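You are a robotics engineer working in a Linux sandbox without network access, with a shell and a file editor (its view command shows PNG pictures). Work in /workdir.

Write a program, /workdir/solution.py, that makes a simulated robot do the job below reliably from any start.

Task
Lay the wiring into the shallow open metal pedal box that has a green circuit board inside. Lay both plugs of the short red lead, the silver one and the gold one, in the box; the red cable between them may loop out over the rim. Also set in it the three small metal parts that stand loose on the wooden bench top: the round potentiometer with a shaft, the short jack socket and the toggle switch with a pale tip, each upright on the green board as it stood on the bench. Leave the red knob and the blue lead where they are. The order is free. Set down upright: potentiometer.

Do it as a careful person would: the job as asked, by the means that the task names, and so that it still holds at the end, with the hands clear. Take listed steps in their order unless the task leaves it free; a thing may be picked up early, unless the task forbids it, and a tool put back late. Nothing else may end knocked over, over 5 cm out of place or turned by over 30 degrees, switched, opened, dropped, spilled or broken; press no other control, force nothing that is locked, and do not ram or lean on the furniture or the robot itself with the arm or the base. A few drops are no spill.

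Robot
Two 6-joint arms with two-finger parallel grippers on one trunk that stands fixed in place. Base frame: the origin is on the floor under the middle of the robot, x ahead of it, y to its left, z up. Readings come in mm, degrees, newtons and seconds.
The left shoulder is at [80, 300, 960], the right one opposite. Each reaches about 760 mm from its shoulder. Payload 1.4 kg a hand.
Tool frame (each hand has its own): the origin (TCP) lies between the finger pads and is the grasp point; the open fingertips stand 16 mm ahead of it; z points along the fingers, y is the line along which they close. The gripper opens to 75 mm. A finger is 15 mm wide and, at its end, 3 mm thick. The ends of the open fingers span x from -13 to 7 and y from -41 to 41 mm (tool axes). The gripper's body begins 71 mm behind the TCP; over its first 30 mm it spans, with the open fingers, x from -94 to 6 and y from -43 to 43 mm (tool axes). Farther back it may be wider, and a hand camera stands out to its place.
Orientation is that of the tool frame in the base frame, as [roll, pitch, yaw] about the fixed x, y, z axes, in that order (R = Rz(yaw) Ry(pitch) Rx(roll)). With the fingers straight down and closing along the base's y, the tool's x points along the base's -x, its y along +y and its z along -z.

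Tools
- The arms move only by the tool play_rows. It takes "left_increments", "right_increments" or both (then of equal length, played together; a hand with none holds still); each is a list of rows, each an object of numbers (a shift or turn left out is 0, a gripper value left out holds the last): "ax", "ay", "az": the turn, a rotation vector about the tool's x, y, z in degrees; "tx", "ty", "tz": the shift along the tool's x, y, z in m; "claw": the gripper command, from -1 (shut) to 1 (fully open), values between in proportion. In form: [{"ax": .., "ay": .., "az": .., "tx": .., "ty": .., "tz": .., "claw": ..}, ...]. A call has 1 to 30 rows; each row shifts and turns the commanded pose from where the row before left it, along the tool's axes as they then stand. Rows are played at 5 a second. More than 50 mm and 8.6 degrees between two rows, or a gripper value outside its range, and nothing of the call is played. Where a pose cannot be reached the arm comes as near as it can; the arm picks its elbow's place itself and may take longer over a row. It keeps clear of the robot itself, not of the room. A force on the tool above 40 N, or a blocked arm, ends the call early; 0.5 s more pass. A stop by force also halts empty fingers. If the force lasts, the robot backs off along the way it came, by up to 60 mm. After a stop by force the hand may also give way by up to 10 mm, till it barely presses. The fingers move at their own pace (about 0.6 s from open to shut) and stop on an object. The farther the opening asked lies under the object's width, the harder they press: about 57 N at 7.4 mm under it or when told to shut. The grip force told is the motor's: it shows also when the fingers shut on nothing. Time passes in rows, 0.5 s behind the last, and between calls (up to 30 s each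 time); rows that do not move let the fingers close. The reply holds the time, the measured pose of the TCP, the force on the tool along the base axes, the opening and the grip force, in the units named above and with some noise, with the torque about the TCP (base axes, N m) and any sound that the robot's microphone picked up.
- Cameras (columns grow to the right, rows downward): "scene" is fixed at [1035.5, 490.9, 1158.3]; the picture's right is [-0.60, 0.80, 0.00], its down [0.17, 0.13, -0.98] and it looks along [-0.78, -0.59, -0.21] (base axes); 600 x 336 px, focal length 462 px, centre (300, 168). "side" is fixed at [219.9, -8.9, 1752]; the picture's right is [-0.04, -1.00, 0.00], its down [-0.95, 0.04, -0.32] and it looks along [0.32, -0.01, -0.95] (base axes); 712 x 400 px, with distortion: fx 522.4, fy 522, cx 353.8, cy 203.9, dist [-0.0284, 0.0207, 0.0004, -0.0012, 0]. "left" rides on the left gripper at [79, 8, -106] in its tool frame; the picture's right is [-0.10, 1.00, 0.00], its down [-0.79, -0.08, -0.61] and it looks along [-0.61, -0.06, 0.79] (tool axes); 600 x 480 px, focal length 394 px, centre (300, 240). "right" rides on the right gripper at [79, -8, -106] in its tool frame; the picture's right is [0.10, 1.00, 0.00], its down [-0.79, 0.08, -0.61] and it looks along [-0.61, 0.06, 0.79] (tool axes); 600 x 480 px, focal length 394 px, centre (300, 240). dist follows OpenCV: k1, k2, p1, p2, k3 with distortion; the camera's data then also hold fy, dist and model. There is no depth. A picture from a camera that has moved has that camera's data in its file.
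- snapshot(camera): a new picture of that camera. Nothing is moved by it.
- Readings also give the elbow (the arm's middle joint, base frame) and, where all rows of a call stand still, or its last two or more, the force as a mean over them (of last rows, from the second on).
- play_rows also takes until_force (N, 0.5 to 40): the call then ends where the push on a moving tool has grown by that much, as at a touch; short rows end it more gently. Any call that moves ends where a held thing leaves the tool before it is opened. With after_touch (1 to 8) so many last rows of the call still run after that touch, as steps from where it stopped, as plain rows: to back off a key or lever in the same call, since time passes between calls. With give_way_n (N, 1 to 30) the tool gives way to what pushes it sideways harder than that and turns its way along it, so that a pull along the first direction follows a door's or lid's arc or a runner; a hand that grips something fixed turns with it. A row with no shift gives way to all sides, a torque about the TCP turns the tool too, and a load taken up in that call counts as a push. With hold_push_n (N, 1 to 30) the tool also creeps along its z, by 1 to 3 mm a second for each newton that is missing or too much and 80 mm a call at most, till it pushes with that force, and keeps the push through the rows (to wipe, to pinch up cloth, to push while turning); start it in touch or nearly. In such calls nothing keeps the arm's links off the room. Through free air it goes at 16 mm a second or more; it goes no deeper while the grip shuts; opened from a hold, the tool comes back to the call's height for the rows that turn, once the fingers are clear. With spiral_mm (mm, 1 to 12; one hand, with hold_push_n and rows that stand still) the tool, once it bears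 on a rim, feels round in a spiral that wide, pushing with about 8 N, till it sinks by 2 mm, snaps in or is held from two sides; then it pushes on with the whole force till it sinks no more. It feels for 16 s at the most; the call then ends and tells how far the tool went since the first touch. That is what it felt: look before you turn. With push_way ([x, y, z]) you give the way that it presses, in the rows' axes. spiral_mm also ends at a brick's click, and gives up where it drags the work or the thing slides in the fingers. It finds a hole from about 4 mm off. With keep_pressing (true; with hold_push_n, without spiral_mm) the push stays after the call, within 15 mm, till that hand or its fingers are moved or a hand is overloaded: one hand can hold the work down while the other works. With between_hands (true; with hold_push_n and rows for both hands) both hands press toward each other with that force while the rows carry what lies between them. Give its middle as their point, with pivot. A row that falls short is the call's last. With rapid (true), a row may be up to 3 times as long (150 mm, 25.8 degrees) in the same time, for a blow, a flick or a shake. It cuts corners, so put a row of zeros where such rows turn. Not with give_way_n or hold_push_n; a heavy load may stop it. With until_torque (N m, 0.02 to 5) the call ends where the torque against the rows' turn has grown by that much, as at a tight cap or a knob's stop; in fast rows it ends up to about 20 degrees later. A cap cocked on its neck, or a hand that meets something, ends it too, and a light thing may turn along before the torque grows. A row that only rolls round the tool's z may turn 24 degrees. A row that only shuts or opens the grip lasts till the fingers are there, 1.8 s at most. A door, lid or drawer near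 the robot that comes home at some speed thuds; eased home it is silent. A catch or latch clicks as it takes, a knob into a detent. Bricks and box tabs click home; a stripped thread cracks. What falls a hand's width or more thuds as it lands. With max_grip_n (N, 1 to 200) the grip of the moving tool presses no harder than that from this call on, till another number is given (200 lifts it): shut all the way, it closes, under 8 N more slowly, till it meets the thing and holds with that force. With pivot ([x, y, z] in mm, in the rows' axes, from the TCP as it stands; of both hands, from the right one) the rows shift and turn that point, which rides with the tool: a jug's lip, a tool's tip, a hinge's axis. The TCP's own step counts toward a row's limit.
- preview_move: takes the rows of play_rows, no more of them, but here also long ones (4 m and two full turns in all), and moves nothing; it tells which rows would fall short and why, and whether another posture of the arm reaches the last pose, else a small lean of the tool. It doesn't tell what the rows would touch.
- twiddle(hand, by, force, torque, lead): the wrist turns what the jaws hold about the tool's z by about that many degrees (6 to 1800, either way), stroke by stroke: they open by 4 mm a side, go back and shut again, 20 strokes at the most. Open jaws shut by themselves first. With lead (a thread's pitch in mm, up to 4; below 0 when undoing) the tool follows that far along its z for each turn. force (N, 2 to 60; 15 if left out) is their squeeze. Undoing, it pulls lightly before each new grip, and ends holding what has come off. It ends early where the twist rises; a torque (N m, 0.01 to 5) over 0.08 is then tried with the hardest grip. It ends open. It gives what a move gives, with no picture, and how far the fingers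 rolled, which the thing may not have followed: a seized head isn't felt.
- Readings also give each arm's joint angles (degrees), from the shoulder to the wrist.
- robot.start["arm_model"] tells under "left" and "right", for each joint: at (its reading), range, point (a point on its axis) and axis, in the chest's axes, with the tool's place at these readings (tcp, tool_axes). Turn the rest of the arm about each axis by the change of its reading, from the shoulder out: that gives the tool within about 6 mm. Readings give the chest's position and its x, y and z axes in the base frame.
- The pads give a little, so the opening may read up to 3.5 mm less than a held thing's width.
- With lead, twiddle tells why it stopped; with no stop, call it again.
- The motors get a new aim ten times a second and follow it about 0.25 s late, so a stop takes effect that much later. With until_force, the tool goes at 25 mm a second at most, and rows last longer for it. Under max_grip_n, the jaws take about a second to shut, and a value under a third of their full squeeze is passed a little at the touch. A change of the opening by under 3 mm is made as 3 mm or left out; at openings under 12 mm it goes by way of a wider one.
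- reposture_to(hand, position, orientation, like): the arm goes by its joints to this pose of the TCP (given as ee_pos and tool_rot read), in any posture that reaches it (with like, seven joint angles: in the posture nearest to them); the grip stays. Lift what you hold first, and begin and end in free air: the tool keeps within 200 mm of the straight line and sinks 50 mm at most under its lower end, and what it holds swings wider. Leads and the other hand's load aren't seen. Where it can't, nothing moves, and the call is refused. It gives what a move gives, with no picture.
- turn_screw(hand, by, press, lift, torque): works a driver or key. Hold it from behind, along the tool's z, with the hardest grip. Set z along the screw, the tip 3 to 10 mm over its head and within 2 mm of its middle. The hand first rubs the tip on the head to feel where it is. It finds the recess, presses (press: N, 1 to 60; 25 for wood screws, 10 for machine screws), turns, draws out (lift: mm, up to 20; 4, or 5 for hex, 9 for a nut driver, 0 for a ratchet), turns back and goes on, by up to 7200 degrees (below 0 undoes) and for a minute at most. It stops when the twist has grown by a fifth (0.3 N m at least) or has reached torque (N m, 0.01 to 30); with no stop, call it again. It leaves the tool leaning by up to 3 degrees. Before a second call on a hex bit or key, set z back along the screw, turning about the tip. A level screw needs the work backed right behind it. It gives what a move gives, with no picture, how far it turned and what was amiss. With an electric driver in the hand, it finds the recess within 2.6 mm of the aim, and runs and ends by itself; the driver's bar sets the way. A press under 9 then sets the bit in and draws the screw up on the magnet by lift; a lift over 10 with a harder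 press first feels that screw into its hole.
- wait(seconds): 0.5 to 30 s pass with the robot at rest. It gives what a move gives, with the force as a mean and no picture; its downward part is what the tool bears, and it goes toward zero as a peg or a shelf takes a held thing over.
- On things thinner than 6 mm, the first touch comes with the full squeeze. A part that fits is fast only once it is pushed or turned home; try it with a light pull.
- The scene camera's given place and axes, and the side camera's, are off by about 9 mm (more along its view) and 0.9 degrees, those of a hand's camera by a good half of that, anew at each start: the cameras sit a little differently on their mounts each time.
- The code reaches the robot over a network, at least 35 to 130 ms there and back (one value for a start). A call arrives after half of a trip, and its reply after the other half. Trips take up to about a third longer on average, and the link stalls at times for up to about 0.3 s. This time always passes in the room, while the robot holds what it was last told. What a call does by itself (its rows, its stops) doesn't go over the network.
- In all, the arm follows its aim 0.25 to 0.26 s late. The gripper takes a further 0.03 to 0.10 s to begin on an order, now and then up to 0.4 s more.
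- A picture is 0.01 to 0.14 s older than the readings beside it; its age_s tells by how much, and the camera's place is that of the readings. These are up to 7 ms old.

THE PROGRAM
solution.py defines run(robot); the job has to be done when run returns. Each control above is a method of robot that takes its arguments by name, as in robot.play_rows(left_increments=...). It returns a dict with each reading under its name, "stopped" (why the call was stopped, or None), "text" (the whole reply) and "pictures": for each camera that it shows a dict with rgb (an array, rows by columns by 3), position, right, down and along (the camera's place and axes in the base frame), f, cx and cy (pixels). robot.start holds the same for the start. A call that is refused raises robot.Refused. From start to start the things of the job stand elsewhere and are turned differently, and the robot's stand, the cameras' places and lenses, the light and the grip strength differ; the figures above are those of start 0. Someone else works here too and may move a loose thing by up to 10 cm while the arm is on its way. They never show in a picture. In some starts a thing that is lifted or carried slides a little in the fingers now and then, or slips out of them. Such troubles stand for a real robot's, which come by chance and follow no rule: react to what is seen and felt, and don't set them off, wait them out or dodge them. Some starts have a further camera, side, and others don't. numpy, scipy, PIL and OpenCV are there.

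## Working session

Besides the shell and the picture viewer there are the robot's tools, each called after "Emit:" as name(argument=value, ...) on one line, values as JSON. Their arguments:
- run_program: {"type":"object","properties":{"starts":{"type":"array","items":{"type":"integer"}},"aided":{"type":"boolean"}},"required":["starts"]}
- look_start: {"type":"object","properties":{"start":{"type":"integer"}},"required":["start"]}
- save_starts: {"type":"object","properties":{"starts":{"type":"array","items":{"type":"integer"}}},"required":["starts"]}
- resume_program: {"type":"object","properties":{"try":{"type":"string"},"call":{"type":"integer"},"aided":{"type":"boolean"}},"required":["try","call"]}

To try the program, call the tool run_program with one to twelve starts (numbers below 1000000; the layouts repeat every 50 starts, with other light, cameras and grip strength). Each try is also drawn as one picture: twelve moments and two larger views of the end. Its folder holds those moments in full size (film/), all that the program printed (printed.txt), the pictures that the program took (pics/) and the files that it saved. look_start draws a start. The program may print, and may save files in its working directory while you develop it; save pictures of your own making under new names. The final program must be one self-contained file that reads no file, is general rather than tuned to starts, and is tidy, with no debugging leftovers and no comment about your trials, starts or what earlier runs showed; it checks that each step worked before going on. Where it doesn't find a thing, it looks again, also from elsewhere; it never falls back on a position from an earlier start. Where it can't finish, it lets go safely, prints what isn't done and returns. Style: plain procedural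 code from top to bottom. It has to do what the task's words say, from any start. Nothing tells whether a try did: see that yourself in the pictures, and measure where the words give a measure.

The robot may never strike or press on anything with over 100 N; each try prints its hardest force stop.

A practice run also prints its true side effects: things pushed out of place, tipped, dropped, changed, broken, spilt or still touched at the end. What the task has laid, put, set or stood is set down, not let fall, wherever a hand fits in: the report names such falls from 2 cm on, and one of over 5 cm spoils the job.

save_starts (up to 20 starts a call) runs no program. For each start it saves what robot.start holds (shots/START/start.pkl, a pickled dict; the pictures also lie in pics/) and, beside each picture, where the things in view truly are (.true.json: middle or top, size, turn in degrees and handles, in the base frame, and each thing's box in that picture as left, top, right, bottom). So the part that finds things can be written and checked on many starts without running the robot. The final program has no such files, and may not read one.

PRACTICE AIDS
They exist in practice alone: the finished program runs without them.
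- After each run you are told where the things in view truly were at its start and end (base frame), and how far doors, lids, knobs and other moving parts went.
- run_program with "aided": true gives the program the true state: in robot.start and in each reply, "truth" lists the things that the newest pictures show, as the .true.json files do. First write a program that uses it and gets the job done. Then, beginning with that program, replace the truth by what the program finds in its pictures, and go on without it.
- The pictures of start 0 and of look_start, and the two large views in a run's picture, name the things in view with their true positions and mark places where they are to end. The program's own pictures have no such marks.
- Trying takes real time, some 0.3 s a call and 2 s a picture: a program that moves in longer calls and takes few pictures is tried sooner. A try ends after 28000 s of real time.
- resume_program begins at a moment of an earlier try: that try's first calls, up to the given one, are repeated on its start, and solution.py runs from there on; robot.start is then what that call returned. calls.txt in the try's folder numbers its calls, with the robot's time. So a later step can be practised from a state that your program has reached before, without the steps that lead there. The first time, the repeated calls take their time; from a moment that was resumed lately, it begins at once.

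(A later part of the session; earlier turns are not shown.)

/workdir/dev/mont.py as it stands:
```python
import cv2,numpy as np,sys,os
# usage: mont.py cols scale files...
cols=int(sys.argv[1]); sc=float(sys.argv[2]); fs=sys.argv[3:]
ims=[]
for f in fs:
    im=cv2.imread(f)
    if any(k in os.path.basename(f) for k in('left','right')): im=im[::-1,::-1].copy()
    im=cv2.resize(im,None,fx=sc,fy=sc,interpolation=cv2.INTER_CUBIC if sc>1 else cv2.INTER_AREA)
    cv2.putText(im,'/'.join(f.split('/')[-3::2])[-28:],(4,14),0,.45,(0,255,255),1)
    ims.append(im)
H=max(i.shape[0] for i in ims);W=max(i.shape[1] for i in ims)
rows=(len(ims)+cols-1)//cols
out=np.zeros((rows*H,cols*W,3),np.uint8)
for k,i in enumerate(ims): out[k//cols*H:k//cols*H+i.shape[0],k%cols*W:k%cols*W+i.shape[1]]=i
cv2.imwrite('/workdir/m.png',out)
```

View /workdir/m.png

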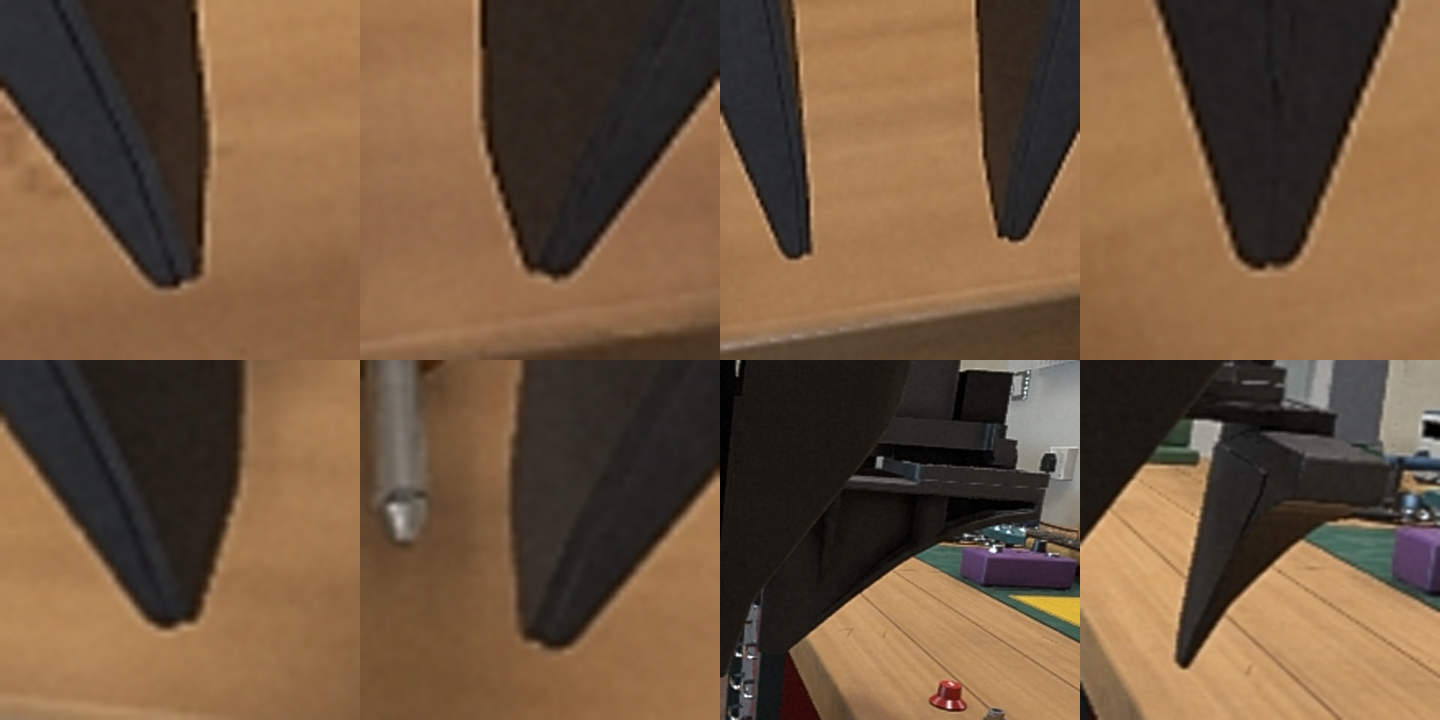

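```bash
mkdir -p /workdir/src; cd /workdir/src; cat > a_head.py <<'E'
"""Lay the red lead's plugs in the pedal box and stand the three loose parts on its board.

Both hands first find the box and calibrate their arm and camera on the board's resistors.
Each thing is then found, gripped, carried, set down and checked with the hand cameras.
Lengths are mm and a pose is (position, rotation matrix). Heights count from BENCH; the
calibration measures how each arm really stands to it.
"""
import itertools

import cv2
import numpy as np
from scipy.optimize import least_squares
from scipy.spatial.transform import Rotation

BENCH = 860.0
UP = np.array([0.0, 0.0, 1.0])
DOWNWARD = np.diag([-1.0, 1.0, -1.0])
SIDE = {"left": 1, "right": -1}

# The box in its own frame: half length, half width and height.
RIM = np.array([60.0, 47.5, 40.0])
BOARD = np.array([50.0, 38.0, 37.0])
RESISTORS = np.array([[36 - 12 * i, 26 - 11 * j, 38.8] for j in range(3) for i in range(7)])
RESISTOR_COLOURS = np.array([(i + j) % 3 for j in range(3) for i in range(7)])

# The hand in its tool frame.
TIP = np.array([6.0, 1.0, 16.0])
CAMERA = np.array([79.0, 0.0, -106.0])
FRICTION = np.radians([0.12, 0.4, 0.4, 0.3, 0.2, 0.2])

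ARM = {}
WORLD = {}


class Trouble(Exception):
    """A step did not work out."""


# ---------------------------------------------------------------- geometry

def rot(vector):
    return cv2.Rodrigues(np.asarray(vector, float))[0]


def unrot(R):
    return Rotation.from_matrix(R).as_rotvec()


def turn(degrees):
    return rot(UP * np.radians(degrees))


def heading(vector):
    return np.degrees(np.arctan2(vector[1], vector[0]))


def wrap(degrees, period=360):
    return (degrees + period / 2) % period - period / 2


def norm(vectors):
    return np.linalg.norm(vectors, axis=-1)


def ramp(value, middle, width):
    return np.clip((value - middle) / width + 0.5, 0, 1)


def tool_axes(azimuth, tilt):
    """Fingers leaning `tilt` from the vertical toward `azimuth`, closing along a level line."""
    return turn(azimuth) @ rot([0, -np.radians(tilt), 0]) @ DOWNWARD


E
cat > b_arm.py <<'E'
# ---------------------------------------------------------------- arm model

def set_up_arm(hand, start):
    model = start["arm_model"][hand]
    base, shoulder, _, elbow, pitch, yaw, roll = np.array(model["point"]) + start["chest position"]
    axis = np.array(model["axis"][6])
    wrist = roll + axis * ((yaw - roll) @ axis)
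    tcp = np.array(model["tcp"]) + start["chest position"]
    arm = ARM[hand] = {
        "base": np.array([base[0], base[1], shoulder[2]]),
        "links": [norm((shoulder - base)[:2]), norm(elbow - shoulder), norm(pitch - elbow), norm(wrist - pitch)],
        "tcp": np.array(model["tool_axes"]) @ (tcp - wrist),
        "errors": np.zeros(13), "mount": np.zeros(3), "sightings": [], "load": None,
    }
    take_readings(hand, start)
    arm["command"] = arm["read"]
    arm["wrist_limit"] = arm["q"][3] + np.radians(model["range"][4][1] - model["at"][4])


def take_readings(hand, reply):
    arm = ARM[hand]
    R = Rotation.from_euler("xyz", reply[hand + "_tool_rot"], degrees=True).as_matrix()
    arm["read"] = np.array(reply[hand + "_ee_pos"]), R
    arm["q"] = joints(hand, *arm["read"])
    arm["width"] = reply[hand + "_width"]


def joints(hand, p, R):
    """Angles (base, upper arm's rise, elbow bend, wrist bend, yaw, roll) for one pose or many."""
    arm = ARM[hand]
    offset, upper, fore, link = arm["links"]
    w = p - R @ arm["tcp"] - arm["base"]
    base = np.arctan2(w[..., 1], w[..., 0])
    M = R @ DOWNWARD
    c, s = np.cos(base)[..., None], np.sin(base)[..., None]
    outward, across = c * M[..., 0, :] + s * M[..., 1, :], c * M[..., 1, :] - s * M[..., 0, :]
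    lean = -np.arctan2(outward[..., 2], M[..., 2, 2])
    r = norm(w[..., :2]) - offset - link * np.sin(lean)
    z = w[..., 2] + link * np.cos(lean)
    bend = np.arccos(np.clip((r * r + z * z - upper ** 2 - fore ** 2) / (2 * upper * fore), -1, 1))
    rise = np.arctan2(z, r) + np.arctan2(fore * np.sin(bend), upper + fore * np.cos(bend))
    return np.stack([base, rise, bend, rise - bend + np.pi / 2 - lean,
                     -np.arcsin(np.clip(across[..., 2], -1, 1)), np.arctan2(across[..., 0], across[..., 1])], -1)


def forward(hand, q):
    arm = ARM[hand]
    offset, upper, fore, link = arm["links"]
    angles = np.array([q[1], q[1] - q[2], q[1] - q[2] - q[3]])
    lengths = np.array([upper, fore, link])
    plane = rot(UP * q[0])
    R = plane @ rot([0, -angles[2] - np.pi / 2, 0]) @ rot([q[4], 0, 0]) @ rot(UP * q[5]) @ DOWNWARD
    wrist = arm["base"] + plane @ [offset + lengths @ np.cos(angles), 0, lengths @ np.sin(angles)]
    return wrist + R @ arm["tcp"], R


def joint_error(q, errors):
    """True minus read angles: an offset in each joint and the sag of those that bear weight."""
    upper, fore, hand = np.cos([q[1], q[1] - q[2], q[1] - q[2] - q[3]])
    sag = errors[6:9] * [1.0 - upper, fore - 0.8, hand - 0.5]
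    return np.radians(errors[:6] + np.r_[0, sag, 0, 0])


def true_pose(hand, q=None, errors=None):
    arm = ARM[hand]
    q = arm["q"] if q is None else q
    errors = arm["errors"] if errors is None else errors
    p, R = forward(hand, q + joint_error(q, errors))
    return p + UP * errors[9], R


def joints_for(hand, p, R):
    """The angles that will be read when the tool truly has this pose."""
    errors = ARM[hand]["errors"]
    q = joints(hand, p - UP * errors[9], R)
    return q - joint_error(q, errors)


def slack(hand, p, R):
    """Degrees left to the nearest joint limit, for one pose or many; negative out of reach."""
    arm = ARM[hand]
    q = np.degrees(joints(hand, p - UP * arm["errors"][9], R))
    bend = q[..., 2]
    q = q - arm["errors"][:6]
    return np.min([np.minimum(bend, q[..., 2]) - 16, np.degrees(arm["wrist_limit"]) - 3 - q[..., 3],
                   110 - q[..., 1], 140 - q[..., 2], 70 - abs(q[..., 4]), 110 - abs(q[..., 5])], axis=0)


# ---------------------------------------------------------------- motion

def play(robot, hand, poses, width=None, **options):
    """Command these poses one row each; Trouble if the arm is stopped on the way."""
    arm = ARM[hand]
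    for first in range(0, len(poses), 30):
        rows = []
        p0, R0 = arm["command"]
        for p, R in poses[first:first + 30]:
            step = np.r_[R0.T @ (p - p0) / 1000, np.degrees(unrot(R0.T @ R))]
            rows.append(dict(zip(("tx", "ty", "tz", "ax", "ay", "az"), step.tolist())))
            p0, R0 = p, R
        if width is not None:
            rows[0]["claw"] = float(np.clip(width / 37.5 - 1, -1, 1))
        reply = robot.play_rows(**{hand + "_increments": rows}, **options)
        take_readings(hand, reply)
        arm["command"] = p0, R0
        if reply["stopped"] or norm(arm["read"][0] - p0) > 30:
            arm["command"] = arm["read"]
            raise Trouble(f"the {hand} arm was stopped ({reply['stopped']})")


def run_through(robot, hand, path, width=None):
    """Follow joint waypoints, leading each joint a little to make up for its friction."""
    now = joints(hand, *ARM[hand]["command"])
    lead = now - ARM[hand]["q"]
    poses = []
    for before, q in zip([ARM[hand]["q"]] + path, path):
        lead = np.clip(lead + (q - before), -FRICTION, FRICTION)
        poses.append(forward(hand, q + lead))
    play(robot, hand, poses, width)


def lowest(p, R):
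    return min((p + R @ TIP)[2], (p + R @ CAMERA)[2] - 20)


def travel(robot, hand, p, R, width=None, pace=30):
    """Swing to a pose through free air, never dipping under the lower of the two ends."""
    q0, q1 = ARM[hand]["q"], joints_for(hand, p, R)
    here = true_pose(hand)
    floor = min(lowest(*here), lowest(p, R))
    swing = np.degrees(abs(q1[0] - q0[0]) + norm(unrot(turn(np.degrees(q1[0] - q0[0])) @ here[1] @ R.T)))
    count = int(max(1.3 * norm(p - here[0]) / pace, swing / 5, np.degrees(abs(q1 - q0).max()) / 7)) + 2
    path = []
    for share in np.linspace(0, 1, count + 1)[1:]:
        q = q0 + (q1 - q0) * (share + share * share * (3 - 2 * share)) / 2
        pose = true_pose(hand, q)
        q[1] += max(0, floor - lowest(*pose)) / norm((pose[0] - ARM[hand]["base"])[:2])
        path.append(q)
    run_through(robot, hand, path, width)


def glide(robot, hand, p, R, width=None, pace=8):
    """Move along a straight line."""
    p0, R0 = true_pose(hand)
    twist = unrot(R @ R0.T)
    count = int(max(norm(p - p0) / pace, np.degrees(norm(twist)) / 3)) + 1
    shares = np.linspace(0, 1, count + 1)[1:]
    run_through(robot, hand, [joints_for(hand, p0 + (p - p0) * s, rot(twist * s) @ R0) for s in shares], width)


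def settle(robot, hand, p, R, across=1.0, height=1.5, tries=6):
    """Nudge the command until the tool has come to rest at the pose; tell whether it has."""
    arm = ARM[hand]
    for attempt in range(tries + 1):
        miss = p - true_pose(hand)[0]
        if norm(miss[:2]) < across and abs(miss[2]) < height:
            return True
        if attempt < tries:
            now, axes = arm["command"]
            play(robot, hand, [(now + 0.7 * miss * min(1, 6 / norm(miss)), axes)])
    return False


def set_fingers(robot, hand, width, **options):
    play(robot, hand, [ARM[hand]["command"]] * 3, width, **options)


def park(robot, hand):
    travel(robot, hand, ARM[hand]["base"] + [250, 70 * SIDE[hand], 60], tool_axes(10 * SIDE[hand], 25))


E
cat > c_see.py <<'E'
# ---------------------------------------------------------------- pictures

def camera_pose(hand, view, errors=None):
    """Where the camera truly stood for a view."""
    arm = ARM[hand]
    errors = arm["errors"] if errors is None else errors
    p, R = true_pose(hand, view["q"], errors)
    return p + R @ (view["offset"] + arm["mount"]), R @ rot(np.radians(errors[10:])) @ view["axes"]


def look(robot, hand):
    """Take a picture; a view holds it with its camera and the colour maps the finders use."""
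    return make_view(hand, robot.snapshot(camera=hand)["pictures"][hand])


def make_view(hand, picture):
    arm = ARM[hand]
    axes = Rotation.from_matrix(np.array([picture[k] for k in ("right", "down", "along")]).T).as_matrix()
    if "camera" not in arm:
        p, R = arm["read"]
        arm["camera"] = R.T @ (picture["position"] - p), R.T @ axes
    offset, mounting = arm["camera"]
    R = axes @ mounting.T
    rgb = cv2.GaussianBlur(picture["rgb"].astype(np.float32), (0, 0), 0.7)
    logs = np.log(rgb + 8)
    red, yellow = logs[..., 0] - logs[..., 1], logs[..., 1] - logs[..., 2]
    lighter = logs[..., 1] - cv2.blur(logs[..., 1], (21, 21))
    view = {
        "hand": hand, "q": joints(hand, picture["position"] - R @ offset, R), "offset": offset, "axes": mounting,
        "f": picture["f"], "centre": np.array([picture["cx"], picture["cy"]]) - 0.5, "width": arm["width"],
        "rgb": rgb, "logs": logs, "red": red, "yellow": yellow,
        "green": ramp(-red, 0.25, 0.25) * ramp(yellow, 0.25, 0.15),
        "dots": [ramp(red, 0.4, 0.3), ramp(-yellow, 0, 0.3) * ramp(-red, 0.12, 0.1),
                 ramp(-abs(red - 0.14), -0.24, 0.18) * ramp(yellow, 0.14, 0.1) * ramp(lighter, 0, 0.3)],
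    }
    view["eye"], view["R"] = camera_pose(hand, view)
    return view


def project(view, points):
    local = (np.asarray(points) - view["eye"]) @ view["R"]
    return local[..., :2] / np.maximum(local[..., 2:], 1) * view["f"] + view["centre"]


def on_plane(view, pixels, z):
    flat = (np.asarray(pixels, float) - view["centre"]) / view["f"]
    rays = np.concatenate([flat, np.ones_like(flat[..., :1])], -1) @ view["R"].T
    return view["eye"] + rays * (z - view["eye"][2]) / np.minimum(rays[..., 2:], -1e-3)


def sample(image, pixels):
    grid = np.asarray(pixels, np.float32).reshape(-1, pixels.shape[-2], 2)
    return cv2.remap(image, grid[..., 0], grid[..., 1], cv2.INTER_LINEAR).reshape(pixels.shape[:-1] + image.shape[2:])


def look_pose(hand, target, distance, swivel=0, lean=0):
    """The steepest pose in reach that shows the target in the part of the picture the fingers leave free."""
    azimuth = heading(target - ARM[hand]["base"]) + swivel
    for extra in range(0, 200, 20):
        for tilt in range(lean, 50, 3):
            R = tool_axes(azimuth, tilt)
            p = target - R @ (CAMERA + (distance + extra) * np.array([-0.34, 0, 0.94]))
            if lowest(p, R) > BENCH + 95 and slack(hand, p, R) > 4:
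                return p, R
    raise Trouble(f"the {hand} hand cannot look at {np.round(target)}")


def look_at(robot, hand, target, distance, swivel=0, lean=0, width=0):
    travel(robot, hand, *look_pose(hand, np.asarray(target, float), distance, swivel, lean), width)
    return look(robot, hand)


# ---------------------------------------------------------------- the box and the calibration

def guess_board(view):
    """Rough poses of the box, best first, from matching the board's pattern to the large green patches."""
    _, _, stats, middles = cv2.connectedComponentsWithStats((view["green"] > 0.5).astype(np.uint8))
    grid = np.mgrid[-55:56, -55:56][::-1].transpose(1, 2, 0) * 2.0
    guesses = []
    for patch, lift in itertools.product(1 + np.argsort(-stats[1:, 4])[:2], (-25, 0, 25)):
        middle = on_plane(view, middles[patch], BENCH + BOARD[2] + lift)
        if stats[patch, 4] < 300 or norm(middle - view["eye"]) > 700:
            continue
        pixels = project(view, middle + np.pad(grid, ((0, 0), (0, 0), (0, 1))))
        top = np.dstack([sample(image, pixels) for image in [view["green"]] + view["dots"]])
        top[..., 1:] *= cv2.blur(top[..., 0], (9, 9))[..., None] > 0.3
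        for yaw, pattern in board_patterns():
            _, score, _, at = cv2.minMaxLoc(cv2.matchTemplate(top, pattern, cv2.TM_CCORR))
            guesses.append((score, middle + np.r_[(np.array(at) - 20) * 2, -BOARD[2]], turn(yaw)))
    return [guess[1:] for guess in sorted(guesses, key=lambda guess: -guess[0])[:4]]


def board_patterns():
    if "patterns" not in WORLD:
        grid = np.mgrid[-35:36, -35:36][::-1].transpose(1, 2, 0) * 2.0
        WORLD["patterns"] = []
        for yaw in range(0, 360, 6):
            local = grid @ turn(yaw)[:2, :2]
            spots = np.exp(-((local[:, :, None] - RESISTORS[:, :2]) ** 2 / [32, 18]).sum(-1))
            layers = [np.clip((BOARD[:2] - abs(local)).min(-1) / 4, -1, 1)]
            layers += [spots @ (2.0 + 4 * (RESISTOR_COLOURS == colour)) - 1 for colour in range(3)]
            WORLD["patterns"].append((yaw, np.dstack(layers).astype(np.float32)))
    return WORLD["patterns"]


def board_marks(view, p, R, reach):
    """Resistors and board edges near their expected places: (model point, direction, pixel) each."""
    marks = []
    disc = np.mgrid[-12:13, -12:13].reshape(2, -1).T / 12
    for point, colour in zip(RESISTORS, RESISTOR_COLOURS):
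        middle = project(view, p + R @ point)
        steps = project(view, p + (point + np.eye(3)) @ R.T) - middle
        spread = steps * np.array([[4 + reach], [1.5 + reach], [1.5]])
        window = np.linalg.cholesky(2 * spread.T @ spread + 2 * np.eye(2))
        pixels = middle + disc @ window.T
        weight = sample(view["dots"][colour], pixels) * (norm(disc) < 1)
        area = sum(abs(np.linalg.det(steps[pair])) * size for pair, size in (([0, 1], 24), ([0, 2], 24), ([1, 2], 9)))
        if 0.35 < weight.sum() * np.linalg.det(window) / 144 / area < 1.7:
            marks += [(point, direction, weight @ pixels / weight.sum()) for direction in np.eye(2)]
    green = np.maximum(view["rgb"][..., 1] - view["rgb"][..., 0], 0) * cv2.dilate(view["green"], np.ones((5, 5)))
    eye = R.T @ (view["eye"] - p)
    for axis, sign, share in itertools.product((0, 1), (-1, 1), np.linspace(-0.9, 0.9, 9)):
        if eye[2] - BOARD[2] < 0.55 * (sign * eye[axis] - BOARD[axis]):
            continue
        point = BOARD * ([sign, share, 1] if axis == 0 else [share, sign, 1])
        at, along, out = project(view, p + (point + [np.zeros(3), np.eye(3)[1 - axis], np.eye(3)[axis] * sign]) @ R.T)
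        along = (along - at) / norm(along - at)
        out = out - at - along * (along @ (out - at))
        steps = np.arange(-int(norm(out) * reach * 2 + 3), int(norm(out) * reach * 2 + 3) + 0.1, 0.5)
        out /= norm(out)
        pixels = at + steps[:, None] * out + np.arange(-2, 3)[:, None, None] * along
        profile = sample(green, pixels).mean(0)
        drop = profile[:-2] - profile[2:]
        if inside(view, pixels).all() and drop.max() > 5 and profile[-1] < 0.5 * profile[0]:
            weight = np.maximum(drop - 0.6 * drop.max(), 0) * (abs(np.arange(len(drop)) - drop.argmax()) < 4)
            marks.append((point, out, at + out * (weight @ steps[1:-1]) / weight.sum()))
    return [np.array(column) for column in zip(*marks)]


def inside(view, pixels):
    return ((pixels > 1) & (pixels < np.array(view["rgb"].shape[1::-1]) - 2)).all(-1)


def fit_board(view, p, R, stiffness=0.07):
    """Refine a pose of the box; gives the pose and how many marks agree with it."""
    for reach in (4, 3, 2, 1, 1):
        marks = board_marks(view, p, R, reach)
        if not marks or len(marks[0]) < 12:
            return p, R, 0
        points, directions, pixels = marks

        def misses(x):
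            seen = project(view, p + x[:3] + points @ (rot(x[3:] / 100) @ R).T)
            return np.r_[((seen - pixels) * directions).sum(1), x * [0.07, 0.07, 0.07, stiffness, stiffness, 0.07]]

        fit = least_squares(misses, np.zeros(6), loss="cauchy", f_scale=0.6 * reach)
        p, R = p + fit.x[:3], rot(fit.x[3:] / 100) @ R
    return p, R, int((abs(fit.fun[:-6]) < 0.8).sum())


def find_board(view, enough=52):
    for p, R in guess_board(view):
        p, R, count = fit_board(view, p, R)
        if count >= enough and R[2, 2] > 0.98:
            return p, R
    return None


def measure_fingers(view):
    """Shift of the camera on its mount, from where the open fingertips show; None if they are unclear."""
    tips = np.array([[TIP[0], sign * (view["width"] / 2 + TIP[1]), TIP[2]] for sign in (-1, 1)])
    onboard = dict(view, eye=view["offset"], R=view["axes"])
    seen = []
    for tip in tips:
        at, ahead = project(onboard, [tip, tip + UP])
        left, top = np.round(at).astype(int) - 40
        patch = cv2.resize(view["rgb"][top:top + 81, left:left + 81, 0], None, fx=3, fy=3)
        ground, finger = np.percentile(patch[:60], 30), np.percentile(patch[-40:], 10)
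        _, labels, stats, _ = cv2.connectedComponentsWithStats((patch < (ground + finger) / 2).astype(np.uint8))
        if ground < 1.7 * finger or len(stats) < 2:
            return None
        pixels = np.argwhere(labels == 1 + stats[1:, 4].argmax())[:, ::-1] / 3 + [left - 1 / 3, top - 1 / 3]
        reach = pixels @ -np.array([0.1 * SIDE[view["hand"]], 1]) / 1.005
        end = pixels[reach > reach.max() - 2]
        if not 2.5 < np.ptp(end[:, 0]) < 10 or end[:, 1].min() < top + 2:
            return None
        seen.append(end.mean(0) - [0, 1])
    fit = least_squares(lambda x: (project(onboard, tips - x) - seen).ravel(), np.zeros(3))
    return fit.x if abs(fit.fun).max() < 2.5 and norm(fit.x) < 20 else None


def fit_calibration():
    """Fit the joint errors of both arms and the box's place to all sightings; gives the worst misfit."""
    hands = [hand for hand in ARM if ARM[hand]["sightings"]]
    spread = np.array([0.7, 1.2, 1.5, 2.5, 2.5, 2.5, 1.2, 1.2, 1.2, 6, 0.5, 0.5, 0.5])
    p0, R0 = WORLD["box"]

    def misses(x):
        p, R = p0 + [x[0], x[1], 0], turn(x[2]) @ R0
        out = []
        for hand, errors in zip(hands, x[3:].reshape(-1, 13)):
            for view, (seen_p, seen_R) in ARM[hand]["sightings"]:
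                eye, axes = camera_pose(hand, view, errors)
                out += [(eye + axes @ seen_p - p - UP * BOARD[2]) / 1.2, np.degrees(unrot(axes @ seen_R @ R.T)) / 0.3]
        return np.r_[np.ravel(out), (x[3:].reshape(-1, 13) / spread).ravel()]

    fit = least_squares(misses, np.concatenate([np.zeros(3)] + [ARM[hand]["errors"] for hand in hands]))
    WORLD["box"] = p0 + [fit.x[0], fit.x[1], 0], turn(fit.x[2]) @ R0
    for hand, errors in zip(hands, fit.x[3:].reshape(-1, 13)):
        ARM[hand]["errors"] = errors
    return abs(fit.fun[:-13 * len(hands)]).max()


def add_sighting(view):
    box = find_board(view)
    if box is None:
        return False
    p, R = box
    WORLD.setdefault("box", (np.r_[p[:2], BENCH], turn(heading(R[:, 0]))))
    seen = view["R"].T @ (p + R[:, 2] * BOARD[2] - view["eye"]), view["R"].T @ R
    ARM[view["hand"]]["sightings"].append(({key: view[key] for key in ("q", "offset", "axes")}, seen))
    WORLD["misfit"] = fit_calibration()
    return True


def calibrate(robot, hand):
    arm = ARM[hand]
    for y in (200, 280, 120, 360):
        travel(robot, hand, np.array([560, y * SIDE[hand], BENCH + 95]), tool_axes(-10 * SIDE[hand], 28), 75)
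        mount = measure_fingers(look(robot, hand))
        if mount is not None:
            arm["mount"] = mount
            break
    else:
        raise Trouble(f"the {hand} fingertips do not show clearly")
    places = [[x, y * SIDE[hand], BENCH] for y in (0, -120, 120) for x in (540, 440, 640)]
    if "box" in WORLD:
        places.insert(0, WORLD["box"][0])
    if not any(add_sighting(look_at(robot, hand, place, 340)) for place in places):
        raise Trouble("the box is not to be found")
    for distance, swivel, lean in ((220, 0, 0), (240, 25, 15), (240, -25, 15), (260, 0, 30)):
        add_sighting(look_at(robot, hand, WORLD["box"][0] + UP * BOARD[2], distance, swivel, lean))


E
cat > ../dev/hooks.py <<'E'
# ---- dev hooks
import pickle, time
LOG=[]
def note(*a):
    with open('notes.txt','a') as f: print(*a,file=f)
np.set_printoptions(precision=1,suppress=True,linewidth=200)
class Spy:
    def __init__(s,r): s.r=r; s.start=r.start; s.Refused=r.Refused; s.truth=r.start.get('truth'); s.n=0; s.t=0
    def __getattr__(s,k):
        f=getattr(s.r,k)
        def g(**kw):
            r=f(**kw); s.n+=1; s.t=r.get('t',s.t)
            if r.get('truth'): s.truth=r['truth']
            if k=='snapshot' and kw['camera'] in ARM:
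                h=kw['camera']; pic=dict(r['pictures'][h]); pic['png']=cv2.imencode('.png',pic.pop('rgb'))[1]
                LOG.append(dict(h=h,pic=pic,n=s.n,t=s.t,truth=r.get('truth'),arm={a:(list(b) if isinstance(b,list) else b) for a,b in ARM[h].items()},world=pickle.loads(pickle.dumps({a:b for a,b in WORLD.items() if a!='patterns'})),tag=TAG[0]))
            if k=='play_rows' and 'sound' in r['text']: note('SOUND',[l for l in r['text'].split('\n') if 'sound' in l])
            return r
        return g
TAG=['']
def save(): pickle.dump(LOG,open('log.pkl','wb'))
def tru(robot,name):
    T={t['name']:t for t in robot.truth}; b=T['open pedal chassis']; t=T[name]
    p,R=WORLD['box']; Rb=turn(b['yaw'])
    loc=Rb.T@(np.array(t['centre'])-b['centre']+[0,0,20])
    return p+R@loc,loc,t
E
cat > ../dev/e5.py <<'E'
def run(robot):
    robot=Spy(robot)
    try: main(robot)
    finally: save()
def pickplace(robot,h,src,az,tilt,dst,az2,w,rel):
    R=tool_axes(az,tilt); tip=R@(TIP*[1,0,1]); p=src-tip
    back=-R[:,2]*25+UP*15
    travel(robot,h,p+back+UP*50,R,w); glide(robot,h,p+back,R); settle(robot,h,p+back,R); look(robot,h)
    glide(robot,h,p,R,pace=5); note('glide miss',true_pose(h)[0]-p); ok=settle(robot,h,p,R); note('settled',ok,true_pose(h)[0]-p,robot.n); look(robot,h)
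    set_fingers(robot,h,0,max_grip_n=25); note('width',ARM[h]['width']); look(robot,h)
    glide(robot,h,p+UP*75-R[:,2]*10,R); look(robot,h); note('width',ARM[h]['width'])
    R=tool_axes(az2,tilt); tip=R@(TIP*[1,0,1]); p=dst-tip
    back=-R[:,2]*15+UP*25
    note('slack',slack(h,p+back,R))
    travel(robot,h,p+back,R,pace=20); settle(robot,h,p+back,R); look(robot,h)
    glide(robot,h,p,R,pace=4); note('glide miss',true_pose(h)[0]-p); ok=settle(robot,h,p,R); note('settled',ok,true_pose(h)[0]-p,robot.n); look(robot,h); robot.snapshot(camera='scene')
    set_fingers(robot,h,ARM[h]['width']+rel); look(robot,h)
    glide(robot,h,p-R[:,2]*30+UP*35,R); look(robot,h)
def main(robot):
    for h in SIDE:
        set_up_arm(h,robot.start); make_view(h,robot.start['pictures'][h])
        p,R=true_pose(h); glide(robot,h,p+[-30,0,90],R,pace=25); park(robot,h)
    for h in ('right','left'):
        calibrate(robot,h); note(h,ARM[h]['errors'],ARM[h]['mount'],len(ARM[h]['sightings']),WORLD['misfit'],WORLD['box'][0],heading(WORLD['box'][1][:,0]))
        if h=='right': park(robot,h)
    h='left'
    TAG[0]='survey'
    for t in ([600,60],[470,80],[470,250],[620,260]): look_at(robot,h,t+[BENCH],300)
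    TAG[0]=''
    bp,bR=WORLD['box']
    for name,g,loc in (('spare jack',3,[-30,-22]),('potentiometer',12,[-5,15]),('spare toggle',22,[-35,25])):
        c=tru(robot,name)[0]; dst=bp+bR@(loc+[37+g])
        note(name,c); TAG[0]=name
        pickplace(robot,h,np.r_[c[:2],BENCH+g],heading(c-ARM[h]['base']),44,dst,heading(dst-ARM[h]['base']),45,10)
        note('result',tru(robot,name)[1:])
    look_at(robot,h,bp+UP*37,240)
    for name in ('spare jack','potentiometer','spare toggle'): note('result',tru(robot,name)[1:])
    park(robot,h)
E
cd /workdir; cat src/a_head.py src/b_arm.py src/c_see.py dev/hooks.py dev/e5.py > solution.py
cat > dev/t_arm.py <<'E'
import pickle,sys
src=''.join(open('/workdir/src/'+f).read() for f in('a_head.py','b_arm.py','c_see.py')); exec(src)
np.set_printoptions(precision=2,suppress=True,linewidth=200)
d=pickle.load(open('/workdir/runs/005_start0/log.pkl','rb'))
for h in SIDE:
    set_up_arm(h,d['start']); make_view(h,d['start']['pictures'][h]); print(ARM[h]['links'],ARM[h]['tcp'],np.degrees(ARM[h]['q']),ARM[h]['camera'][0])
for r in d['log'][::3]+[d['log'][14],d['log'][29]]:
    h=list(r['pictures'])[0]; take_readings(h,r['read']); q=ARM[h]['q']; p,R=forward(h,q)
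    v=make_view(h,r['pictures'][h])
    print(h,np.degrees(q),np.array(r['read'][h+'_joint angles'])[[0,1,3,4,5,6]],norm(p-ARM[h]['read'][0]).round(3),norm(unrot(R@ARM[h]['read'][1].T)).round(4),measure_fingers(v) if ARM[h]['width']>70 else add_sighting(v))
for h in SIDE:
  for y in (200,280,120,360): print(slack(h,np.array([560, y * SIDE[h], BENCH + 95]), tool_axes(-10 * SIDE[h], 28)))
E
python3 dev/t_arm.py
```

```text
[np.float64(20.000249998437518), np.float64(263.99049225303554), np.float64(252.1826917137653), np.float64(74.0563116191409)] [ 43.95   0.   166.27] [-0.19 63.43 79.52 73.51 -0.4  -0.21] [  80.11    6.89 -106.51]
[np.float64(20.000249998437518), np.float64(263.9930491509199), np.float64(252.26975641166345), np.float64(74.03793491507359)] [ 44.07   0.03 166.32] [ 0.23 63.23 79.55 73.48 -0.5   0.27] [  79.59   -7.42 -105.52]
left [-30.54  50.05  48.99  45.26  -0.15  -0.04] [30.5 40.  62.6 31.6 89.9 -0.1] 0.0 0.0 True
left [-33.4   39.77  26.41  66.84  16.53  21.63] [ 33.4  50.3  40.   53.3 106.6  21.7] 0.0 0.0 True
left [-26.79  67.14  71.32  41.9  -14.93 -15.17] [ 26.8  22.8  85.1  28.1  75.1 -15.1] 0.0 0.0 True
left [-35.27  53.95  33.57  85.01  22.65  38.94] [ 35.3  36.1  47.2  71.3 112.7  39. ] 0.0 0.0 True
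left [-16.04  55.88  46.48  60.85 -25.29 -27.7 ] [ 16.1  34.1  60.2  47.1  64.7 -27.7] 0.0 0.0 True
right [ 44.95  39.48  10.33  94.65 -16.25 -33.34] [ 45.   50.5  24.2  80.9 106.3  33.4] 0.0 0.0 True
right [26.03 77.05 82.47 42.27  4.43  4.64] [26.  12.9 96.3 28.5 85.6 -4.6] 0.0 0.0 True
right [ 40.33  47.15  28.28  82.67 -17.58 -32.54] [ 40.3  42.8  42.2  68.8 107.6  32.5] 0.0 0.0 True
right [ 34.08  37.76  22.47  73.74 -15.79 -25.05] [ 34.1  52.3  36.1  60.1 105.8  25.1] 0.0 0.0 True
right [ 7.98 65.25 63.73 58.06 23.52 31.  ] [  8.   24.7  77.6  44.3  66.5 -31. ] 0.0 0.0 True
right [24.71 88.91 95.68 52.94 41.23 47.68] [ 24.7   1.1 109.5  39.1  48.8 -47.7] 0.0 0.0 False
right [24.73 88.99 95.76 52.83 41.17 47.54] [ 24.7   1.  109.5  39.1  48.8 -47.7] 0.0 0.0 False
left [ 4.31 68.83 65.39 89.06 -0.45 -4.6 ] [-4.3 21.1 79.3 75.2 89.6 -4.6] 0.0 0.0 [-0.86  5.6   1.16]
right [-4.28 69.28 66.17 88.26  0.71  4.77] [-4.3 20.7 80.  74.5 89.3 -4.7] 0.0 0.0 [-2.86  0.02  5.89]
31.038443159542837
35.13848510367909
18.202879950494278
32.341014567949365
31.492993815472452
35.58012263840692
18.77707148309593
32.8190764097207
```

Emit:
run_program(starts=[0], aided=true)

```text
start 0: the program crashed; ended at 20 s after 12 calls; force stops 0; side effects: none; picture: runs/007_start0/film.png
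truly, at the start (base frame, mm): red lead silver plug middle [513.0, -185.0, 867.0], turned -90.0 degrees; open pedal chassis middle [583.0, -31.0, 880.0], turned -3.0 degrees; red lead gold plug middle [513.0, -245.0, 867.0], turned 90.0 degrees; potentiometer middle [492.0, 122.0, 875.0], turned 36.0 degrees; spare jack middle [530.0, 184.0, 868.0], turned 136.0 degrees; spare toggle middle [610.0, 49.0, 880.0], turned -130.0 degrees; blue lead silver plug middle [513.0, -325.0, 867.0], turned -90.0 degrees; spare knob middle [520.0, 230.0, 867.0], turned 90.0 degrees; blue lead gold plug middle [513.0, -385.0, 867.0], turned 90.0 degrees; blue lead middle [625.0, -349.0, 864.0]; red lead middle [625.0, -209.0, 864.0]; rechargeable battery middle [550.0, -505.0, 889.0], turned -90.0 degrees; rechargeable battery middle [550.0, -535.0, 889.0], turned -90.0 degrees; battery holder middle [550.0, -550.0, 871.0], turned -90.0 degrees; rechargeable battery middle [550.0, -565.0, 889.0], turned -90.0 degrees; rechargeable battery middle [550.0, -595.0, 889.0], turned -90.0 degrees
truly, at the end (base frame, mm): red lead silver plug middle [513.0, -185.0, 867.0], turned -90.0 degrees; open pedal chassis middle [583.0, -31.0, 880.0], turned -3.0 degrees; red lead gold plug middle [513.0, -245.0, 867.0], turned 90.0 degrees; potentiometer middle [492.0, 122.0, 875.0], turned 36.0 degrees; spare jack middle [530.0, 184.0, 868.0], turned 136.0 degrees; spare toggle middle [610.0, 49.0, 880.0], turned -130.0 degrees; blue lead gold plug middle [513.0, -385.0, 867.0], turned 90.0 degrees; blue lead silver plug middle [513.0, -325.0, 867.0], turned -90.0 degrees; blue lead middle [625.0, -349.0, 864.0]; rechargeable battery middle [550.0, -505.0, 889.0], turned -90.0 degrees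; red lead middle [625.0, -209.0, 864.0]; rechargeable battery middle [550.0, -535.0, 889.0], turned -90.0 degrees; battery holder middle [550.0, -550.0, 871.0], turned -90.0 degrees; rechargeable battery middle [550.0, -565.0, 889.0], turned -90.0 degrees; battery tester middle [730.0, -500.0, 901.0], turned -90.0 degrees; battery tester contact arm middle [754.0, -500.0, 947.0], turned to -0.0 degrees (shut 0.0, open 110.0)
truly, parts that move: tuner power switch turns from -12 (shut) to 12 (open) degrees: -12 at the start, -12 to -12 on the way, -12 at the end; battery tester contact arm turns from 0 (shut) to 110 (open) degrees: -0 at the start, -0 to -0 on the way, -0 at the end
Traceback (most recent call last):
  File "solution.py", line 517, in run
    try: main(robot)
         ~~~~^^^^^^^
  File "solution.py", line 538, in main
    calibrate(robot,h); note(h,ARM[h]['errors'],ARM[h]['mount'],len(ARM[h]['sightings']),WORLD['misfit'],WORLD['box'][0],heading(WORLD['box'][1][:,0]))
    ~~~~~~~~~^^^^^^^^^
  File "solution.py", line 479, in calibrate
    raise Trouble(f"the {hand} fingertips do not show clearly")
<run_path>.Trouble: the right fingertips do not show clearly
```

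```bash
cd /workdir/runs/$(ls /workdir/runs | tail -1); pwd; cut -c1-260 notes.txt; ls pics/*left.png | tr '\n' ' '
```

```text
/workdir/runs/007_start0
pics/000_left.png cut: notes.txt: No such file or directory
```

```bash
cd /workdir/runs/007_start0/pics; python3 /workdir/dev/mont.py 4 0.6 $(ls *right.png | tail -4)
```

```text
(no output)
```

View /workdir/m.png

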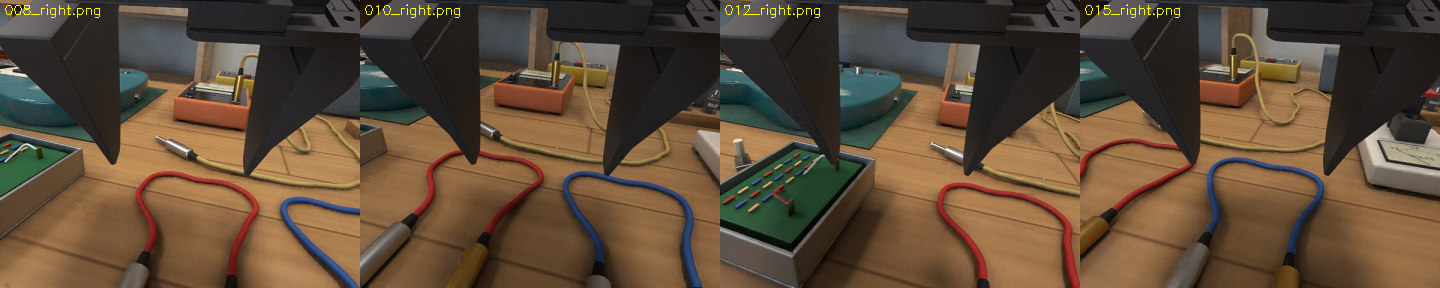

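```bash
cd /workdir; python3 - <<'E'
s=open('src/c_see.py').read()
s=s.replace('''def measure_fingers(view):
    """Shift of the camera on its mount, from where the open fingertips show; None if they are unclear."""
''','''def measure_fingers(views):
    """Shift of the camera on its mount, from the fingertips that stay dark in all views; None if unclear."""
    view, brightest = views[-1], np.max([view["rgb"][..., 0] for view in views], axis=0)
''')
s=s.replace('''        at, ahead = project(onboard, [tip, tip + UP])
        left, top = np.round(at).astype(int) - 40
        patch = cv2.resize(view["rgb"][top:top + 81, left:left + 81, 0], None, fx=3, fy=3)
        ground, finger = np.percentile(patch[:60], 30), np.percentile(patch[-40:], 10)
''','''        left, top = np.round(project(onboard, tip)).astype(int) - 45
        patch = cv2.resize(brightest[top:top + 91, left:left + 91], None, fx=3, fy=3)
        ground, finger = np.percentile(patch[:90], 30), np.percentile(patch[-40:], 10)
''')
s=s[:s.index('def calibrate')]+'''def calibrate(robot, hand):
    arm = ARM[hand]
    places = [[x, y * SIDE[hand], BENCH] for y in (0, -120, 120) for x in (540, 440, 640)]
    if "box" in WORLD:
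        places.insert(0, WORLD["box"][0])
    if not any(add_sighting(look_at(robot, hand, place, 340)) for place in places):
        raise Trouble("the box is not to be found")
    views = []
    for distance, swivel, lean in ((220, 0, 0), (240, 25, 15), (240, -25, 15), (260, 0, 30),
                                   (300, 15, 0), (300, -15, 0), (200, 10, 25), (200, -10, 25)):
        views.append(look_at(robot, hand, WORLD["box"][0] + UP * BOARD[2], distance, swivel, lean, 75))
        add_sighting(views[-1])
        mount = measure_fingers(views) if len(views) > 3 else None
        if mount is not None:
            arm["mount"] = mount
            WORLD["misfit"] = fit_calibration()
            return
    raise Trouble(f"the {hand} fingertips do not show clearly")


'''
open('src/c_see.py','w').write(s)
E
cat src/a_head.py src/b_arm.py src/c_see.py dev/hooks.py dev/e5.py > solution.py
```

```text
(no output)
```

Emit:
run_program(starts=[0], aided=true)

```text
start 0: the program crashed; ended at 71 s after 42 calls; force stops 0; side effects: none; picture: runs/008_start0/film.png
truly, at the start (base frame, mm): red lead silver plug middle [513.0, -185.0, 867.0], turned -90.0 degrees; open pedal chassis middle [583.0, -31.0, 880.0], turned -3.0 degrees; red lead gold plug middle [513.0, -245.0, 867.0], turned 90.0 degrees; potentiometer middle [492.0, 122.0, 875.0], turned 36.0 degrees; spare jack middle [530.0, 184.0, 868.0], turned 136.0 degrees; spare toggle middle [610.0, 49.0, 880.0], turned -130.0 degrees; blue lead silver plug middle [513.0, -325.0, 867.0], turned -90.0 degrees; spare knob middle [520.0, 230.0, 867.0], turned 90.0 degrees; blue lead gold plug middle [513.0, -385.0, 867.0], turned 90.0 degrees; blue lead middle [625.0, -349.0, 864.0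]; red lead middle [625.0, -209.0, 864.0]; rechargeable battery middle [550.0, -505.0, 889.0], turned -90.0 degrees; rechargeable battery middle [550.0, -535.0, 889.0], turned -90.0 degrees; battery holder middle [550.0, -550.0, 871.0], turned -90.0 degrees; rechargeable battery middle [550.0, -565.0, 889.0], turned -90.0 degrees; rechargeable battery middle [550.0, -595.0, 889.0], turned -90.0 degrees
truly, at the end (base frame, mm): red lead silver plug middle [513.0, -185.0, 867.0], turned -90.0 degrees; open pedal chassis middle [583.0, -31.0, 880.0], turned -3.0 degrees; red lead gold plug middle [513.0, -245.0, 867.0], turned 90.0 degrees; potentiometer middle [492.0, 122.0, 875.0], turned 36.0 degrees; spare jack middle [530.0, 184.0, 868.0], turned 136.0 degrees; spare toggle middle [610.0, 49.0, 880.0], turned -130.0 degrees; spare knob middle [520.0, 230.0, 867.0], turned 90.0 degrees; blue lead gold plug middle [513.0, -385.0, 867.0], turned 90.0 degrees; blue lead silver plug middle [513.0, -325.0, 867.0], turned -90.0 degrees; rechargeable battery middle [550.0, -505.0, 889.0], turned -90.0 degrees; rechargeable battery middle [550.0, -535.0, 889.0], turned -90.0 degrees; battery holder middle [550.0, -550.0, 871.0], turned -90.0 degrees; rechargeable battery middle [550.0, -565.0, 889.0], turned -90.0 degrees; blue lead middle [625.0, -349.0, 864.0]; rechargeable battery middle [550.0, -595.0, 889.0], turned -90.0 degrees; electric guitar middle [888.0, 474.0, 888.0], turned -90.0 degrees
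truly, parts that move: tuner power switch turns from -12 (shut) to 12 (open) degrees: -12 at the start, -12 to -12 on the way, -12 at the end
Traceback (most recent call last):
  File "solution.py", line 518, in run
    try: main(robot)
         ~~~~^^^^^^^
  File "solution.py", line 549, in main
    pickplace(robot,h,np.r_[c[:2],BENCH+g],heading(c-ARM[h]['base']),44,dst,heading(dst-ARM[h]['base']),45,10)
    ~~~~~~~~~^^^^^^^^^^^^^^^^^^^^^^^^^^^^^^^^^^^^^^^^^^^^^^^^^^^^^^^^^^^^^^^^^^^^^^^^^^^^^^^^^^^^^^^^^^^^^^^^^
  File "solution.py", line 524, in pickplace
    glide(robot,h,p,R,pace=5); note('glide miss',true_pose(h)[0]-p); ok=settle(robot,h,p,R); note('settled',ok,true_pose(h)[0]-p,robot.n); look(robot,h)
                                                                        ~~~~~~^^^^^^^^^^^^^
  File "solution.py", line 233, in settle
    play(robot, hand, [(now + 0.7 * miss * min(1, 6 / norm(miss)), axes)])
    ~~~~^^^^^^^^^^^^^^^^^^^^^^^^^^^^^^^^^^^^^^^^^^^^^^^^^^^^^^^^^^^^^^^^^^
  File "solution.py", line 181, in play
    raise Trouble(f"the {hand} arm was stopped ({reply['stopped']})")
<run_path>.Trouble: the left arm was stopped (None)
```

```bash
cd /workdir/runs/$(ls /workdir/runs | tail -1); pwd; cut -c1-260 notes.txt; ls pics/*left.png | tr '\n' ' '
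```

```text
/workdir/runs/008_start0
right [-0.   0.2 -0.3  2.4 -2.1 -0.3  0.2  0.2  0.6  6.6  0.2  0.2  0. ] [-3.1 -0.   5.8] 5 1.2715198019329441 [579.1 -38.  860. ] -3.4704791299897724
left [-0.6  0.1 -0.1  1.7  0.6 -3.3  0.6  0.4  0.5  6.3 -0.3  0.3  0.1] [-1.1  5.7  1.2] 5 1.280405279731364 [578.2 -34.9 860. ] -3.0980958871178736
spare jack [525.6 180.2 868. ]
glide miss [-3.8  0.3  8.1]
pics/000_left.png pics/022_left.png pics/024_left.png pics/027_left.png pics/029_left.png pics/032_left.png pics/035_left.png pics/037_left.png pics/039_left.png pics/042_left.png pics/045_left.png 
```

```bash
cd /workdir/runs/008_start0; tail -9 calls.txt; python3 /workdir/dev/mont.py 3 0.8 $(ls pics/*left.png | tail -5) film/11*
```

```text
34 62.4 s play_rows
35 64.2 s play_rows
36 64.4 s snapshot
37 66.7 s play_rows
38 67.5 s play_rows
39 68.4 s play_rows
40 69.2 s play_rows
41 70.1 s play_rows
42 70.9 s play_rows
```

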